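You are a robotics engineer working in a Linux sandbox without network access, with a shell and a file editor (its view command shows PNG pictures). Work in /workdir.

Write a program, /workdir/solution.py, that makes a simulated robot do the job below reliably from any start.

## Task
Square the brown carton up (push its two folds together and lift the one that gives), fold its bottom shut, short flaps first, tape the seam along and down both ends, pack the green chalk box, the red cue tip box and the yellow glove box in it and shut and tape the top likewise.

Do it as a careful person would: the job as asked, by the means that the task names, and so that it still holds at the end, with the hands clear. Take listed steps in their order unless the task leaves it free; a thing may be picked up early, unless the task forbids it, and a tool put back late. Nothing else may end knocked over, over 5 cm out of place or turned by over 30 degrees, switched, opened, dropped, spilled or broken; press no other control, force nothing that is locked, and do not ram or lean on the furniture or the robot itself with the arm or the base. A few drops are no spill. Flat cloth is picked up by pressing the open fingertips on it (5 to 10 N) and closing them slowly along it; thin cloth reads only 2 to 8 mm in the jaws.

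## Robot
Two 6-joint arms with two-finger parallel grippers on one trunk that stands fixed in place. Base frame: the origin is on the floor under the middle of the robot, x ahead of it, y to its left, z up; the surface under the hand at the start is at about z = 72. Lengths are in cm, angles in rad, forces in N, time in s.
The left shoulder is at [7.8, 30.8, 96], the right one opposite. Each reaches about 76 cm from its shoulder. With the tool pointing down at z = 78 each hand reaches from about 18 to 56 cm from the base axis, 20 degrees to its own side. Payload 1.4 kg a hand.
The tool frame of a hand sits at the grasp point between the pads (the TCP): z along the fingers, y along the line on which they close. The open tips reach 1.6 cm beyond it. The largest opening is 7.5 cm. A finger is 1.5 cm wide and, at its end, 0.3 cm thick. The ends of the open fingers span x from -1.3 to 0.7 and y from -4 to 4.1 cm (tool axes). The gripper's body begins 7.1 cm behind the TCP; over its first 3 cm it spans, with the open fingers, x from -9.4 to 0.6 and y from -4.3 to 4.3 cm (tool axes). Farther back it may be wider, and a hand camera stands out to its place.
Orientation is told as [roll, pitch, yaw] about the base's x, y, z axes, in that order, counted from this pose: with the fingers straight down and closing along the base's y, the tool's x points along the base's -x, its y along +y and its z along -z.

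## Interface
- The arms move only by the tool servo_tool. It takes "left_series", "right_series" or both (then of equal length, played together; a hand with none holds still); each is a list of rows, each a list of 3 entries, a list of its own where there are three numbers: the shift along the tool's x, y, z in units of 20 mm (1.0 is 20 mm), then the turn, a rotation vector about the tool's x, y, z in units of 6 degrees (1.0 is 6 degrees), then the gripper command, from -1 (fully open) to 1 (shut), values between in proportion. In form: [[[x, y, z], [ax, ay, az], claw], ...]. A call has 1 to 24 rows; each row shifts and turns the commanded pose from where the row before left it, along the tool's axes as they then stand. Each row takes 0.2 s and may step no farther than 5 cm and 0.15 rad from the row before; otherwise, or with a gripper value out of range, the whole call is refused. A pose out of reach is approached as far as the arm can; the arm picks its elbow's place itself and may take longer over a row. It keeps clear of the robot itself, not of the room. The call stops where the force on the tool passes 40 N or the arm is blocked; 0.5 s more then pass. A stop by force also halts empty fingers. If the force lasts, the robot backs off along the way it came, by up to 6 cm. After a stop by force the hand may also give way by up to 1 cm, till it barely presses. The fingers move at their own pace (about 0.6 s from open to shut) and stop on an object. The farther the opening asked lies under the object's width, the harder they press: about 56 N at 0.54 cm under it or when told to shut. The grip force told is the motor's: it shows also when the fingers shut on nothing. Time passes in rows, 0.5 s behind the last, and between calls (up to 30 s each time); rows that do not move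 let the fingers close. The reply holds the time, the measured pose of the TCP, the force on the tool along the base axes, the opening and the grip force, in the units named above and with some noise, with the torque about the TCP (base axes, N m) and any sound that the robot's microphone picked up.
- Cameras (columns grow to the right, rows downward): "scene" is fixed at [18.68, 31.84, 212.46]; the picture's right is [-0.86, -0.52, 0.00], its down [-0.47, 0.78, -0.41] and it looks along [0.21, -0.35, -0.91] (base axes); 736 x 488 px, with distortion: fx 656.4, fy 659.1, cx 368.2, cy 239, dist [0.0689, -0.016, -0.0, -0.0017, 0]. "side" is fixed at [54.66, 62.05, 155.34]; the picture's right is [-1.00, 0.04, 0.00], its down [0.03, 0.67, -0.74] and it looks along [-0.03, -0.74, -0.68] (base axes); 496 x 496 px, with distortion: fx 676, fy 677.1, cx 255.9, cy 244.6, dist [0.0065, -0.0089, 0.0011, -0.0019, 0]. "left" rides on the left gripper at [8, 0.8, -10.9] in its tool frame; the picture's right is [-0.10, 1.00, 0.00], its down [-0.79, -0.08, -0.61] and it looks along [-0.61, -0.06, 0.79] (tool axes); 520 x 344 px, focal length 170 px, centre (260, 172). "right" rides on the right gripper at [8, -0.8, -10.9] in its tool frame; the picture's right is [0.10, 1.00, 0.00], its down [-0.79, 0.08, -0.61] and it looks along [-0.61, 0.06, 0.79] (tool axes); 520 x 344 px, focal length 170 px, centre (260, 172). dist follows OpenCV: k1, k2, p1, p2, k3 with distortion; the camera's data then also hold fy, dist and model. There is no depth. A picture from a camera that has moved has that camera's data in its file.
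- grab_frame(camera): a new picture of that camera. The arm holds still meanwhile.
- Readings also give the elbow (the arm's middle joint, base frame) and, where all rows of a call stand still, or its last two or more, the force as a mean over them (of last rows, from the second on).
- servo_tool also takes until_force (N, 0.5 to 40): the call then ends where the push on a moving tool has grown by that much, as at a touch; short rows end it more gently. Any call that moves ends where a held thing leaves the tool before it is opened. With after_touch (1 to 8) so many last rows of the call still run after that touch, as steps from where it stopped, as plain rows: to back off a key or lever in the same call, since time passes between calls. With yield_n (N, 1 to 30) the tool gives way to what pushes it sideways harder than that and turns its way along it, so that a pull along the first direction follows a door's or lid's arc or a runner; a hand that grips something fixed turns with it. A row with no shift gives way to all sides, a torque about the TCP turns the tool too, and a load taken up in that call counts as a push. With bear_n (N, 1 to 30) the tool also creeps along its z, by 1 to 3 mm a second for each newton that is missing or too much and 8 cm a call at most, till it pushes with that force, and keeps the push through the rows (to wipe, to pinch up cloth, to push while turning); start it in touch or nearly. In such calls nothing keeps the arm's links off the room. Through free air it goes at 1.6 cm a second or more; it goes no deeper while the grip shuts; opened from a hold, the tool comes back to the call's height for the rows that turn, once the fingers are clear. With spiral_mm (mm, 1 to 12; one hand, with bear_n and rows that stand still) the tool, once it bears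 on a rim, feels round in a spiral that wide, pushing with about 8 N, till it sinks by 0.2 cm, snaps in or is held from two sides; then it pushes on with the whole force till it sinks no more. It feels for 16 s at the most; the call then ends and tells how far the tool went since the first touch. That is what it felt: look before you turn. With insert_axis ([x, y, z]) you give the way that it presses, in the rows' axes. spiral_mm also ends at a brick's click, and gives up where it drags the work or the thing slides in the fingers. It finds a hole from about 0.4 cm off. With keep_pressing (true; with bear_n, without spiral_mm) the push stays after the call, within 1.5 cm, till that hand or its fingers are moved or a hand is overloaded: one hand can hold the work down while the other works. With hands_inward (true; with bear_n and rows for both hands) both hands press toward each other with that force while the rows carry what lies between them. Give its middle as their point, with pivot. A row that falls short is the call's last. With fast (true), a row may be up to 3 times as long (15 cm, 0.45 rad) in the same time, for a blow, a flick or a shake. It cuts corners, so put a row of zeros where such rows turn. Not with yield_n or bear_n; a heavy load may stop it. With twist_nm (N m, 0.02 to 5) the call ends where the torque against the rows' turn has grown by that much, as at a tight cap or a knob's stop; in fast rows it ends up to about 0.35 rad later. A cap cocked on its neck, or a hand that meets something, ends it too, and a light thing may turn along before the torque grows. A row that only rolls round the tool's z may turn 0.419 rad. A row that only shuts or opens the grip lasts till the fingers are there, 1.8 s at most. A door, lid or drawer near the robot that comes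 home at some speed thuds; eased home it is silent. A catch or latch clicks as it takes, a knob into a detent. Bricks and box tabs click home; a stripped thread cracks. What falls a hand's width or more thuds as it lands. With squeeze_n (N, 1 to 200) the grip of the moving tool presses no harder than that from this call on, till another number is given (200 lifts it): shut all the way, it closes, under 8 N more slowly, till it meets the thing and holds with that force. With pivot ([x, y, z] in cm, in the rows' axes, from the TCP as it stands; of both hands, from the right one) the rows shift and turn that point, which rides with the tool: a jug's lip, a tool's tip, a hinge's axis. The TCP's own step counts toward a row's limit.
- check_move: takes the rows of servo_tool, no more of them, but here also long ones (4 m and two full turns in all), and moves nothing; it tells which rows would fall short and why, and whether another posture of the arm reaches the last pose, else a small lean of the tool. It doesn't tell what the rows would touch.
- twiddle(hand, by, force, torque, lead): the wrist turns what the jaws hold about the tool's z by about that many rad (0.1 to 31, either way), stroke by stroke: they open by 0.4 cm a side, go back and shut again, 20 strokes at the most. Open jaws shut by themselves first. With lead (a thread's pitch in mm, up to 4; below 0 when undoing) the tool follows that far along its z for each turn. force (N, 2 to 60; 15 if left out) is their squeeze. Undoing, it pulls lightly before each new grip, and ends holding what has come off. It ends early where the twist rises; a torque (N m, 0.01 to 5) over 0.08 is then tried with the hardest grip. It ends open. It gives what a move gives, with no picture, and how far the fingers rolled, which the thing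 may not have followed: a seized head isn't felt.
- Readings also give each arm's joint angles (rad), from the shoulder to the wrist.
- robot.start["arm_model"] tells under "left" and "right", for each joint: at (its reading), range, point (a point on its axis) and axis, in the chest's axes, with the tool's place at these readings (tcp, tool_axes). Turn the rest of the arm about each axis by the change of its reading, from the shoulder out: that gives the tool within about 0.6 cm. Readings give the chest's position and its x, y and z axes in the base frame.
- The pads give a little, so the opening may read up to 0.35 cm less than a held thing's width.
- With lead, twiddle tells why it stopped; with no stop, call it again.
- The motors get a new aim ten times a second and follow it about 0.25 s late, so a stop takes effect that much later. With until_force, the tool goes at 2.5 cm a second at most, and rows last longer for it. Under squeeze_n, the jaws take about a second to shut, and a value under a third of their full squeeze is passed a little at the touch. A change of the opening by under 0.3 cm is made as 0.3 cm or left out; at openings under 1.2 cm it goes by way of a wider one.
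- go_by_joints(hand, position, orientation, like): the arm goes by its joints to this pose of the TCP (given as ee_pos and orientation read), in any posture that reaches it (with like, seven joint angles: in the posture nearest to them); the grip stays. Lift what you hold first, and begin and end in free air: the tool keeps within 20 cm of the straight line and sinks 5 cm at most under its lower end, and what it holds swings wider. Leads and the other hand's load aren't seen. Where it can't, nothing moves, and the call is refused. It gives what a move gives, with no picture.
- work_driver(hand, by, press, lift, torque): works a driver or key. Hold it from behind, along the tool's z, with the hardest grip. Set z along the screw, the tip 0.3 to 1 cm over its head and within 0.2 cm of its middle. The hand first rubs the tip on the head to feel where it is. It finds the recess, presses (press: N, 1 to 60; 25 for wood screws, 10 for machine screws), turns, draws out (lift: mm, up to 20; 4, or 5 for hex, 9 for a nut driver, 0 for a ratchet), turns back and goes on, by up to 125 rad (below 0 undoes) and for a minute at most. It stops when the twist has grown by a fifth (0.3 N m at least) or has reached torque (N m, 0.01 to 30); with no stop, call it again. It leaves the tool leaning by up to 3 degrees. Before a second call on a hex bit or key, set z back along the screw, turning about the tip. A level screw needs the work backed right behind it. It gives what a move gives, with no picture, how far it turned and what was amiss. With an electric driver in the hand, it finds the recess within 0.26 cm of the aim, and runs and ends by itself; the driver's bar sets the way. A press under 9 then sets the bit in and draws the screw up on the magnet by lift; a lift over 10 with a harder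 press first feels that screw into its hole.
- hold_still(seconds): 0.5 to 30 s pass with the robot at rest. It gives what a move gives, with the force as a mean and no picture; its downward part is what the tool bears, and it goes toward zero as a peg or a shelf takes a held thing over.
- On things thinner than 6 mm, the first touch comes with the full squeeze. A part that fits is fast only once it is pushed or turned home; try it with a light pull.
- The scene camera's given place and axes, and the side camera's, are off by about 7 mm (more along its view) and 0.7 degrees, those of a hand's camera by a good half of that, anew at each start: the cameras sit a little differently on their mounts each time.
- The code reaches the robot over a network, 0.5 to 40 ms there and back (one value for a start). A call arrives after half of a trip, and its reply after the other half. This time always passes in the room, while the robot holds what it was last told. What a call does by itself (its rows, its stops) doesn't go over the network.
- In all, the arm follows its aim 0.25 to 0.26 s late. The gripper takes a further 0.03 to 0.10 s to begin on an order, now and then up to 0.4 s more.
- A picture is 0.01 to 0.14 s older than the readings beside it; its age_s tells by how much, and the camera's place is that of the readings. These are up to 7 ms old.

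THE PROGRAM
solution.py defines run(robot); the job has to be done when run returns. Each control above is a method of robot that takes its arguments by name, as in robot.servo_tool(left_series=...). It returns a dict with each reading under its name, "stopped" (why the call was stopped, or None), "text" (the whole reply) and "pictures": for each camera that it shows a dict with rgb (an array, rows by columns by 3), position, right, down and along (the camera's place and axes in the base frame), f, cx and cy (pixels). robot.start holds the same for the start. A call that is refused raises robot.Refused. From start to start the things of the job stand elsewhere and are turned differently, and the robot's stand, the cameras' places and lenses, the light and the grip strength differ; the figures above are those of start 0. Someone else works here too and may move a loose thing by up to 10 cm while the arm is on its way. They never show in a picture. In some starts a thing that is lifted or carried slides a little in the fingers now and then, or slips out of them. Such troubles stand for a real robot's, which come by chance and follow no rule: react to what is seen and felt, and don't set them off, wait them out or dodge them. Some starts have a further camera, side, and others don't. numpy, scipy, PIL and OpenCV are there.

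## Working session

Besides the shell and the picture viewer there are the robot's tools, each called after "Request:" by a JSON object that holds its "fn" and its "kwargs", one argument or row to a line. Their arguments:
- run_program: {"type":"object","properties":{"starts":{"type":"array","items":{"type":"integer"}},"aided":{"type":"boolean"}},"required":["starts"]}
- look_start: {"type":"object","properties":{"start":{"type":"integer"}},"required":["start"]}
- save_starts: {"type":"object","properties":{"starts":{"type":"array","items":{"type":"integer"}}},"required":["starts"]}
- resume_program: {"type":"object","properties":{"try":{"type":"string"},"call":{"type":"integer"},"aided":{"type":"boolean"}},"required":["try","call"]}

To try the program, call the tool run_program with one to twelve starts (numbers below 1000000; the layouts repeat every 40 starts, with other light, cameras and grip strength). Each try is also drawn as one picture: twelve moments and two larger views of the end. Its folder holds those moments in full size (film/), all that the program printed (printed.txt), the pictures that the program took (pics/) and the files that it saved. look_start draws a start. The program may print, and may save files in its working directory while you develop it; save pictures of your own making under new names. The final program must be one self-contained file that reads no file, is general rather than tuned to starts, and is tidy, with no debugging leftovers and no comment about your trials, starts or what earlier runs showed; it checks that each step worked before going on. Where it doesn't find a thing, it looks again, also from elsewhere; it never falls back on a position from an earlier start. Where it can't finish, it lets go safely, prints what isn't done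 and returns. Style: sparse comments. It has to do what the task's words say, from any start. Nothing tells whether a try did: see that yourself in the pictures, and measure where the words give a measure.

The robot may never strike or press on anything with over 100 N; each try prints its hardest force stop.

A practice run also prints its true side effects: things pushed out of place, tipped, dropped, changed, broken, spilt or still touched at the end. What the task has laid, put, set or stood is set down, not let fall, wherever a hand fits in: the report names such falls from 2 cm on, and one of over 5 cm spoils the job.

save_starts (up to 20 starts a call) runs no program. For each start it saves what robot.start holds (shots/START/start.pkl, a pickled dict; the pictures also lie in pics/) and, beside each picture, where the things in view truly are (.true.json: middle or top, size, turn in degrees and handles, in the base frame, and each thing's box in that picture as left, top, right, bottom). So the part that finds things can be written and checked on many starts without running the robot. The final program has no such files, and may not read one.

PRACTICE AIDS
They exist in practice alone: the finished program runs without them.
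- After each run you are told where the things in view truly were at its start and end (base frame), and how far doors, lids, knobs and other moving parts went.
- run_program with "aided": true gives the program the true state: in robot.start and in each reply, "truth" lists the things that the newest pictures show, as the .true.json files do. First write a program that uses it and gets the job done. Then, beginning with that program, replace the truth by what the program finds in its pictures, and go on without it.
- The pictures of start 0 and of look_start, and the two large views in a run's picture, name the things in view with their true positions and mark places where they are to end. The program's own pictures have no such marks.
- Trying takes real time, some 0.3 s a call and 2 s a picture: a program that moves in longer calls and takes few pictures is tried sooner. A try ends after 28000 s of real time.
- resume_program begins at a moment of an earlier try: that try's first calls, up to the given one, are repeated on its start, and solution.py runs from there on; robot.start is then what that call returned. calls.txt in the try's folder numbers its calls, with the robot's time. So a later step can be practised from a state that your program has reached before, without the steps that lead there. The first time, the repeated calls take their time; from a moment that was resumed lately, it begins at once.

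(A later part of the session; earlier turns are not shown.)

```bash
cd /workdir && ls && wc -l src/*.py
```

```text
__pycache__
dev
pics
runs
shots
solution.py
src
start0
state
tab.py
v
   309 src/a_geo.py
   253 src/b_arm.py
   131 src/c_see.py
   181 src/d_fit.py
   143 src/e_things.py
   546 src/f_steps.py
   135 src/g_bench.py
   386 src/h_job.py
  2084 total
```

```bash
cd /workdir && cat src/h_job.py
```

```text
# ---------------------------------------------------------------- the job

def cheapest(poses, cost, check, tries=25, enough=.9):
    """The cheapest pose for which check gives room enough; each that fails makes those like it dearer."""
    scaled, dear, best = poses * np.resize([1, 1, .2], poses.shape[1]), cost.copy(), (-np.inf, None)
    for _ in range(tries):
        i = dear.argmin()
        if dear[i] > 1e5:
            break
        spare = check(poses[i])
        best = max(best, (5 * min(spare, enough) - cost[i] / 10, poses[i]), key=lambda entry: entry[0])
        if spare >= enough:
            break
        dear += min(2 + 3 * (enough - spare), 10) * np.exp(-((scaled - scaled[i]) ** 2).sum(1) / 18)
        dear[i] = np.inf
    if best[1] is None:
        raise Trouble('there is no room on the table')
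    return best[1]


def least(plans, enough=0):
    """The least room in a row of plans; those after one that has too little are not made."""
    spare = 3
    for plan in plans:
        spare = min(spare, plan().room)
        if spare < enough:
            break
    return spare


def unless(allowed):
    return np.where(allowed, 0, 1e6)


class Job:
    def __init__(self, robot):
        self.arms = Arms(robot)
        self.bench = Bench(self.arms)
        self.work = self.home = None

    # ------------------------------------------------------------ doing a step

    def get_ready(self, plan, thing):
        arms, bench, hands = self.arms, self.bench, list(plan.ready)
        hulls = {h: hull(chain(h, joints(h, way.p, way.R)[0]), arms.load[h].balls) for h, way in plan.ready.items()}
        hands.sort(key=lambda h: -apart(hulls[h], arms.hull(OTHER[h])))
        first, sweep = hands[0], np.vstack([plan.sweep, hulls[hands[0]]])
        if apart(sweep, arms.hull(OTHER[first])) < 3:
            bench.watch(OTHER[first], thing, sweep)
        for h in hands:
            arms.travel(h, plan.ready[h], bench.blocks())

    def perform(self, thing, planner):
        """Plan a step, go to its start, make sure that the thing still lies there, and act."""
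        off = np.inf
        for _ in range(4):
            plan = planner()
            if plan.room < -1.2:
                raise Trouble('the arms have no room for it')
            self.get_ready(plan, thing)
            if off > 2:
                off = self.bench.glance(thing)
                if off is None:
                    before = thing.but([])
                    self.bench.look(thing)
                    off = max(before.gap(thing.x), 1)
                if off > .6:
                    continue
            return plan.act(self.arms)
        raise Trouble(f'the {thing.name} does not stay in place')

    def step(self, thing, planner, doubt=1.5):
        """Do a step on a thing and look at what has come of it."""
        expected = self.perform(thing, planner)
        if expected is not None:
            thing.x = expected.x
        self.bench.look(thing, doubt)

    def until(self, done, act, thing, tries=3):
        """Act till it is done; after trouble, let go and look again."""
        why = 'it does not get there'
        for _ in range(tries):
            if done():
                return
            try:
                act()
            except Trouble as trouble:
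                why = str(trouble)
                print('Trouble:', why)
                self.arms.let_go()
                self.bench.look(thing(), 3)
        if not done():
            raise Trouble(why)

    def carton_until(self, done, planner, tries=3, doubt=1.5):
        bench = self.bench
        self.until(lambda: done(bench.carton), lambda: self.step(
            bench.carton, lambda: planner(bench.carton, bench.blocks(bench.carton)), doubt), lambda: bench.carton, tries)

    def replace_carton(self, carton):
        self.bench.loose[self.bench.loose.index(self.bench.carton)] = self.bench.carton = carton

    # ------------------------------------------------------------ choosing places

    def grid(self, back, along, turns):
        """Poses given by their distances from the table's edges."""
        back, along, turns = combinations(back, along, turns)
        return np.c_[(self.bench.corner + np.c_[back, along] @ self.bench.inward)[:, :2], turns]

    def loose_boxes(self):
        return [box for box in self.bench.boxes if not box.floor]

    def in_the_way(self, points):
        """For each loose box, how deep any of the points comes into the margin round it."""
        return np.array([np.maximum(1.2 - distance(points, box.blocks()).min(-1), 0) for box in self.loose_boxes()])

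    def squaring_zone(self, x):
        """Points that the flat carton passes on its way to x, and where the left fingers need room there."""
        carton = self.bench.carton
        fingers = vec([-13.5, 0, 1], [-15, -2, 1], [-15, 2, 1], [-17, -1, 1], [-13.5, -4, 1], [-13.5, 4, 1], [1, -15, 1])
        return np.concatenate([carton.outline(carton.x[:3] + u * (x - carton.x[:3])) for u in (.5, 1)]
                              + [place(x * [1, 1, 0] + TABLE * Z, spin(2, x[..., 2] * DEG), fingers)], -2)

    def squaring_place(self):
        bench, carton, boxes = self.bench, self.bench.carton, self.loose_boxes()
        dx, dy, turned = combinations(np.arange(-12, 17, 2), np.arange(-12, 19, 2), np.arange(-32, 49, 8))
        poses = carton.x[:3] + np.c_[dx, dy, turned]
        at, e = poses * [1, 1, 0] + TABLE * Z, heading(poses[:, 2])
        feet = np.stack([at - 14 * e, at + 29 * e, at - 12 * np.cross(Z, e)], 1)
        poses = poses[(feet[:, 1, 0] > 18.5) & (bench.inside(feet).min((1, 2)) > 1) & (abs(poses[:, 2] + 135) < 35)]
        zone, others = self.squaring_zone(poses), bench.blocks(carton, *boxes)[1:]
        spare = min(1.5, distance(carton.outline(), others).min() - .1)
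        gap, deep = carton.gap(poses), self.in_the_way(zone)
        cost = (gap / 2 + 3 * (gap > 0) + (4 * (deep > 0) + deep).sum(0) + np.maximum(bench.inside(poses * [1, 1, 0])[:, 0] - 20, 0)
                + np.maximum(4 - distance(carton.outline(poses), bench.gun.blocks()).min(1), 0)
                + unless(distance(zone, others).min(1) > spare))

        def check(x):
            there = carton.but(x)
            blocks = bench.blocks(carton, *(b for b, d in zip(boxes, self.in_the_way(self.squaring_zone(x))) if d))
            return least([lambda: squaring(there, blocks), lambda: overfolding(there.but(35, 3), blocks)]
                         + [lambda: dragging(carton, x, bench.blocks(carton, *boxes))] * bool(carton.gap(x)))

        return cheapest(poses, cost, check, 60)

    def room_to_close(self, carton, blocks, enough=0):
        """The least room in folding and taping the carton where it stands."""
        plain = carton.but([0, 0, 0, 0, 0], 3)
        shorts, longs = plain.but([92, 92], 4), plain.but([92, 92, 50, 50], 4)
        return least([lambda: taping(longs, blocks), lambda: folding_shorts(plain, blocks),
                      lambda: folding_long(shorts, 2, blocks), lambda: folding_long(shorts.but(50, 6), 3, blocks)]
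                     + [lambda: turning_over(longs, blocks)] * (not carton.upright), enough)

    def working_place(self):
        """Where the carton can be shut and taped either way up; the arms do it best on a line across the table."""
        bench, carton = self.bench, Standing(np.zeros(8))
        poses = self.grid(np.arange(10, 21, 1.5), np.arange(14, 46, 1.5), np.arange(125, 161, 5))
        far, left = poses[:, :2] @ heading(-45)[:2], poses[:, :2] @ heading(45)[:2]
        deep = self.in_the_way(carton.outline(poses))
        cost = (abs(left - np.interp(far, [24, 29, 34, 40], [26, 21, 18, 16])) / 2 + (3 * (deep > 0) + deep).sum(0)
                + abs(poses[:, 2] - np.interp(far, [24, 34, 44], [152, 140, 135])) / 5
                + abs(bench.inside(poses * [1, 1, 0])[:, 0] - 13.5) / 2 + unless(bench.safe(carton.outline(poses)) > 1))

        def check(x):
            spare = self.room_to_close(Standing([*x, 0, 0, 0, 0, 0], True), bench.fixed)
            return spare if spare < 0 else min(spare, self.room_to_close(carton.but(x), bench.fixed))

        return cheapest(poses, cost, check, 20, 1.2)

    def gun_place(self):
        """The nearest place from which the gun can be picked up and where it is out of the way."""
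        bench, gun = self.bench, self.bench.gun
        dx, dy, turned = combinations(np.arange(-4, 23, 2), np.arange(-16, 13, 2), np.arange(-90, 11, 10))
        poses = gun.x + np.c_[dx, dy, turned]
        grasp = poses[:, 0] + (spin(2, poses[:, 2] * DEG) @ HOLD[0])[:, 0]
        poses = poses[(grasp > 18) & (grasp < 36)]
        blocks, working = bench.blocks(gun), Standing([*self.work, 0, 0, 0, 0, 0]).blocks()
        spare = min(1.5, distance(gun.outline(), blocks[1:]).min() - .1)
        swept = np.concatenate([gun.outline(gun.x + u * (poses - gun.x)) for u in (.33, .66, 1)], 1)
        cost = (gun.gap(poses) / 2 + unless(distance(swept, blocks[1:]).min(1) > spare) + unless(bench.safe(swept) > 0)
                + 2 * np.maximum(6 - distance(gun.outline(poses), working).min(1), 0))
        return cheapest(poses, cost, lambda x: taking(gun.but(x), blocks + working).room, 80, 1.3)

    def box_places(self, box, zone):
        """Places to which a box can slide without meeting anything and where it is clear of the zone's points."""
        bench = self.bench
        poses = self.grid(np.arange(4, 38, 2), np.arange(4, 56, 2), [box.x[2]])
        poses = poses[(box.gap(poses) > 1.5) & (box.gap(poses) < 40)]
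        blocks, ends = bench.blocks(box)[1:], box.outline(poses)
        swept = np.concatenate([box.outline(box.x + u * (poses - box.x)) for u in np.linspace(.1, 1, 10)], 1)
        spare = min(.8, distance(box.outline(), blocks).min() - .2)
        clear = distance((zone - (poses * [1, 1, 0] + TABLE * Z)[:, None]) @ box.axes, box.parts()).min(1)
        return poses[(distance(swept, blocks).min(1) > spare) & (bench.inside(ends).min((1, 2)) > 1) & (clear > 2)]

    # ------------------------------------------------------------ the steps

    def slide(self, box, goal):
        goal = box.x + (goal - box.x) * min(1, 18 / norm(goal[:2] - box.x[:2]))
        self.step(box, lambda: sliding(box, goal, self.bench.blocks(box)), 2)

    def clear(self, zone):
        """Slide the boxes away from the zone's points, but not out of reach."""
        def blocking():
            return [box for box, deep in zip(self.loose_boxes(), self.in_the_way(zone)) if deep > .4]

        def act():
            for box in blocking() + self.loose_boxes():
                poses = self.box_places(box, zone)
                reach = np.min([norm(poses[:, :2] - BASE[h][:2], axis=1) for h in HANDS], 0)
                cost = box.gap(poses) / 2 + np.maximum(reach - 48, 0) / 3 + unless(reach < 68)
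                if len(poses) and cost.min() < 1e5:
                    moving[:] = [box]
                    return self.slide(box, cheapest(poses, cost, lambda x: sliding(box, x, self.bench.blocks(box)).room, 8))
            raise Trouble('there is nowhere to put the boxes')

        moving = [self.bench.carton]
        self.until(lambda: not blocking(), act, lambda: moving[0], 7)

    def square(self):
        bench = self.bench

        def act():
            goal = self.squaring_place()
            self.clear(self.squaring_zone(goal))
            if bench.carton.gap(goal) > 1:
                self.step(bench.carton, lambda: dragging(bench.carton, goal, bench.blocks(bench.carton)))
                blocks = bench.blocks(bench.carton)
                if least([lambda: squaring(bench.carton, blocks), lambda: overfolding(bench.carton.but(35, 3), blocks)]) < .3:
                    return
            way = next(ways)
            self.step(bench.carton, lambda: squaring(bench.carton, bench.blocks(bench.carton), *way))

        ways = itertools.cycle([((.68, .85), 26), ((.6, 1), 30), ((.75, .7), 30), ((.5, .85), 32)])
        self.until(lambda: bench.carton.x[3] > 15, act, lambda: bench.carton, 8)
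        self.carton_until(lambda carton: carton.x[3] > 76, overfolding)

    def shift(self, goal, good):
        """Drag the standing carton toward the goal till it stands well."""
        bench = self.bench
        if not good(bench.carton):
            self.clear(np.vstack([bench.carton.outline(bench.carton.x[:3] + u * (goal - bench.carton.x[:3])) for u in (.5, 1)]))
        self.carton_until(good, lambda carton, blocks: shifting(carton, goal, blocks, bench.safe), 5)

    def workable(self, carton):
        bench = self.bench
        if abs(carton.x[3]) > 7 or bench.safe(carton.outline()) < 0:
            return False
        return carton.gap(self.work) < 1.5 or self.room_to_close(carton, bench.blocks(carton), .6) > .6

    def stand_up(self):
        bench = self.bench
        self.work = self.working_place()
        self.clear(Standing(np.zeros(8)).outline(self.work))

        def act():
            carton = bench.carton
            self.replace_carton(self.perform(carton, lambda: standing_up(carton, self.work, bench.blocks(carton), bench.safe)))
            bench.carton.x[2] = self.work[2] + wrap(bench.carton.x[2] - self.work[2], 180)
            bench.look(bench.carton, 2)

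        self.until(lambda: isinstance(bench.carton, Standing), act, lambda: bench.carton)
        self.shift(self.work, self.workable)

    def move_gun(self, goal, good):
        gun = self.bench.gun
        self.until(good, lambda: self.step(gun, lambda: nudging(gun, goal(), self.bench.blocks(gun)), 2), lambda: gun, 5)

    def fold(self):
        self.shift(self.work, self.workable)
        self.carton_until(lambda carton: carton.x[4:6].min() > 60, folding_shorts)
        for k in (2, 3):
            self.carton_until(lambda carton: carton.x[4 + k] > 36, lambda carton, blocks: folding_long(carton, k, blocks))

    def put_gun_down(self):
        arms, bench = self.arms, self.bench
        way = Way(bench.gun.at + bench.gun.axes @ HOLD[0], bench.gun.axes @ HOLD[1])
        arms.travel('right', way._replace(p=way.p + 9 * Z), bench.blocks())
        set_down(arms, 'right', way, 5)
        bench.loose.append(bench.gun)

    def tape(self):
        arms, bench, gun = self.arms, self.bench, self.bench.gun
        bench.look(gun)
        self.move_gun(self.gun_place, lambda: taking(gun, bench.blocks(gun)).room > .4)
        self.until(lambda: arms.load['right'].weight, lambda: self.perform(gun, lambda: taking(gun, bench.blocks(gun))), lambda: gun)
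        bench.loose.remove(gun)
        self.carton_until(lambda carton: carton.x[6:].min() > 78, taping, 2)
        self.put_gun_down()

    def turn_over(self):
        bench = self.bench

        def act():
            self.replace_carton(self.perform(bench.carton, lambda: turning_over(bench.carton, bench.blocks(bench.carton))))
            bench.look(bench.carton, 2)

        self.until(lambda: bench.carton.upright, act, lambda: bench.carton)

    def packing_places(self, box):
        """Where the carton and a box have to be for one hand to take the box and lower it in."""
        bench, carton = self.bench, self.bench.carton
        stands = np.vstack([carton.x[:3], self.grid((12, 15), np.arange(16, 60, 3), [carton.x[2]])])
        others = bench.blocks(carton, *self.loose_boxes())[1:]
        fine = (distance(carton.outline(stands), others).min(1) > 2) & ~self.in_the_way(carton.outline(stands)).any(0)
        stands = np.vstack([stands[0], stands[1:][fine[1:]]])
        bench.loose.remove(carton)
        spots = np.vstack([box.x, self.box_places(box, 1e3 * Z[None])])
        bench.loose.append(carton)
        i, j = combinations(range(len(stands)), range(len(spots)))
        paths = np.linspace(box.at + Z, spots * [1, 1, 0] + (TABLE + 1) * Z, 8, axis=1)
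        clear = np.array([distance(paths, carton.but(x).blocks()[:4]) for x in stands])
        reach = 52 if SLOTS[box.paint][0] else 46
        far = np.min([np.maximum(norm(stands[i, :2] - BASE[h][:2], axis=1) - reach + 2, 0)
                      + np.maximum(norm(spots[j, :2] - BASE[h][:2], axis=1) - reach, 0) * np.where(j, 2, .4) for h in HANDS], 0)
        cost = (6 * (i > 0) + carton.gap(stands)[i] / 4 + 4 * (j > 0) + box.gap(spots)[j] / 6 + far
                + (j > 0) * (unless(clear.min(2).ravel() > 4.5) + np.maximum(9 - clear[..., -1].ravel(), 0)))
        blocks = bench.blocks(carton, box)
        found = cheapest(np.c_[stands[i], spots[j]], cost, lambda x: packing(carton.but(x[:3]), box.but(x[3:]), blocks).room, 40, .6)
        return found[:3], found[3:]

    def lower_in(self, box, h, back, ways, slot, turned):
        arms, bench, width = self.arms, self.bench, self.arms.width(h)
        bench.loose.remove(box)
        try:
            arms.travel(h, ways[0], bench.blocks())
            arms.move(step=1.2, **{h: ways[1:-1]})
            arms.move(step=.7, **{h: ways[-1]})
        finally:
            bench.loose.append(box)
        arms.load[h] = EMPTY
        arms.grip(h, width + .9)
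        arms.move(step=1.5, **{h: ways[-2::-1]})
        box.x, box.floor = vec(*slot[:2], turned), SLOTS[box.paint][1]

    def pack(self, box):
        bench = self.bench

        def planner():
            return packing(bench.carton, box, bench.blocks(bench.carton, box))

        def act():
            if planner().room > .3:
                return self.lower_in(box, *self.perform(box, planner))
            stand, spot = self.packing_places(box)
            self.shift(stand, lambda carton: carton.gap(stand) < 2.5)
            if box.gap(spot) > 1:
                self.slide(box, spot)

        bench.look(box)
        self.until(lambda: box.floor, act, lambda: box, 8)
        bench.loose.remove(box)

    def put_gun_back(self):
        gun = self.bench.gun
        self.bench.look(gun)
        self.move_gun(lambda: self.home.x, lambda: norm(gun.at - self.home.at) < 2.5 and abs(gun.x[2] - self.home.x[2]) < 12)

    def begin(self):
        self.bench.survey()
        self.home = self.bench.gun.but([])

    def rest(self):
        for h in HANDS:
            self.arms.travel(h, TOUR[h][-1], self.bench.blocks())

    def steps(self):
        return [('finding the things', self.begin), ('squaring the carton up', self.square), ('standing it up', self.stand_up),
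                ('folding its bottom shut', self.fold), ('taping its bottom', self.tape), ('turning it over', self.turn_over),
                *((f'packing the {box.name}', lambda box=box: self.pack(box)) for box in self.bench.boxes),
                ('folding its top shut', self.fold), ('taping its top', self.tape),
                ('putting the tape gun back', self.put_gun_back), ('drawing the hands back', self.rest)]


def run(robot):
    job = Job(robot)
    steps = job.steps()
    for i, (name, step) in enumerate(steps):
        try:
            step()
        except Trouble as trouble:
            print(f'Stopped while {name}: {trouble}. Not done:', '; '.join(name for name, _ in steps[i:]))
            job.arms.let_go()
            return
    print('The carton is packed and taped.')
```

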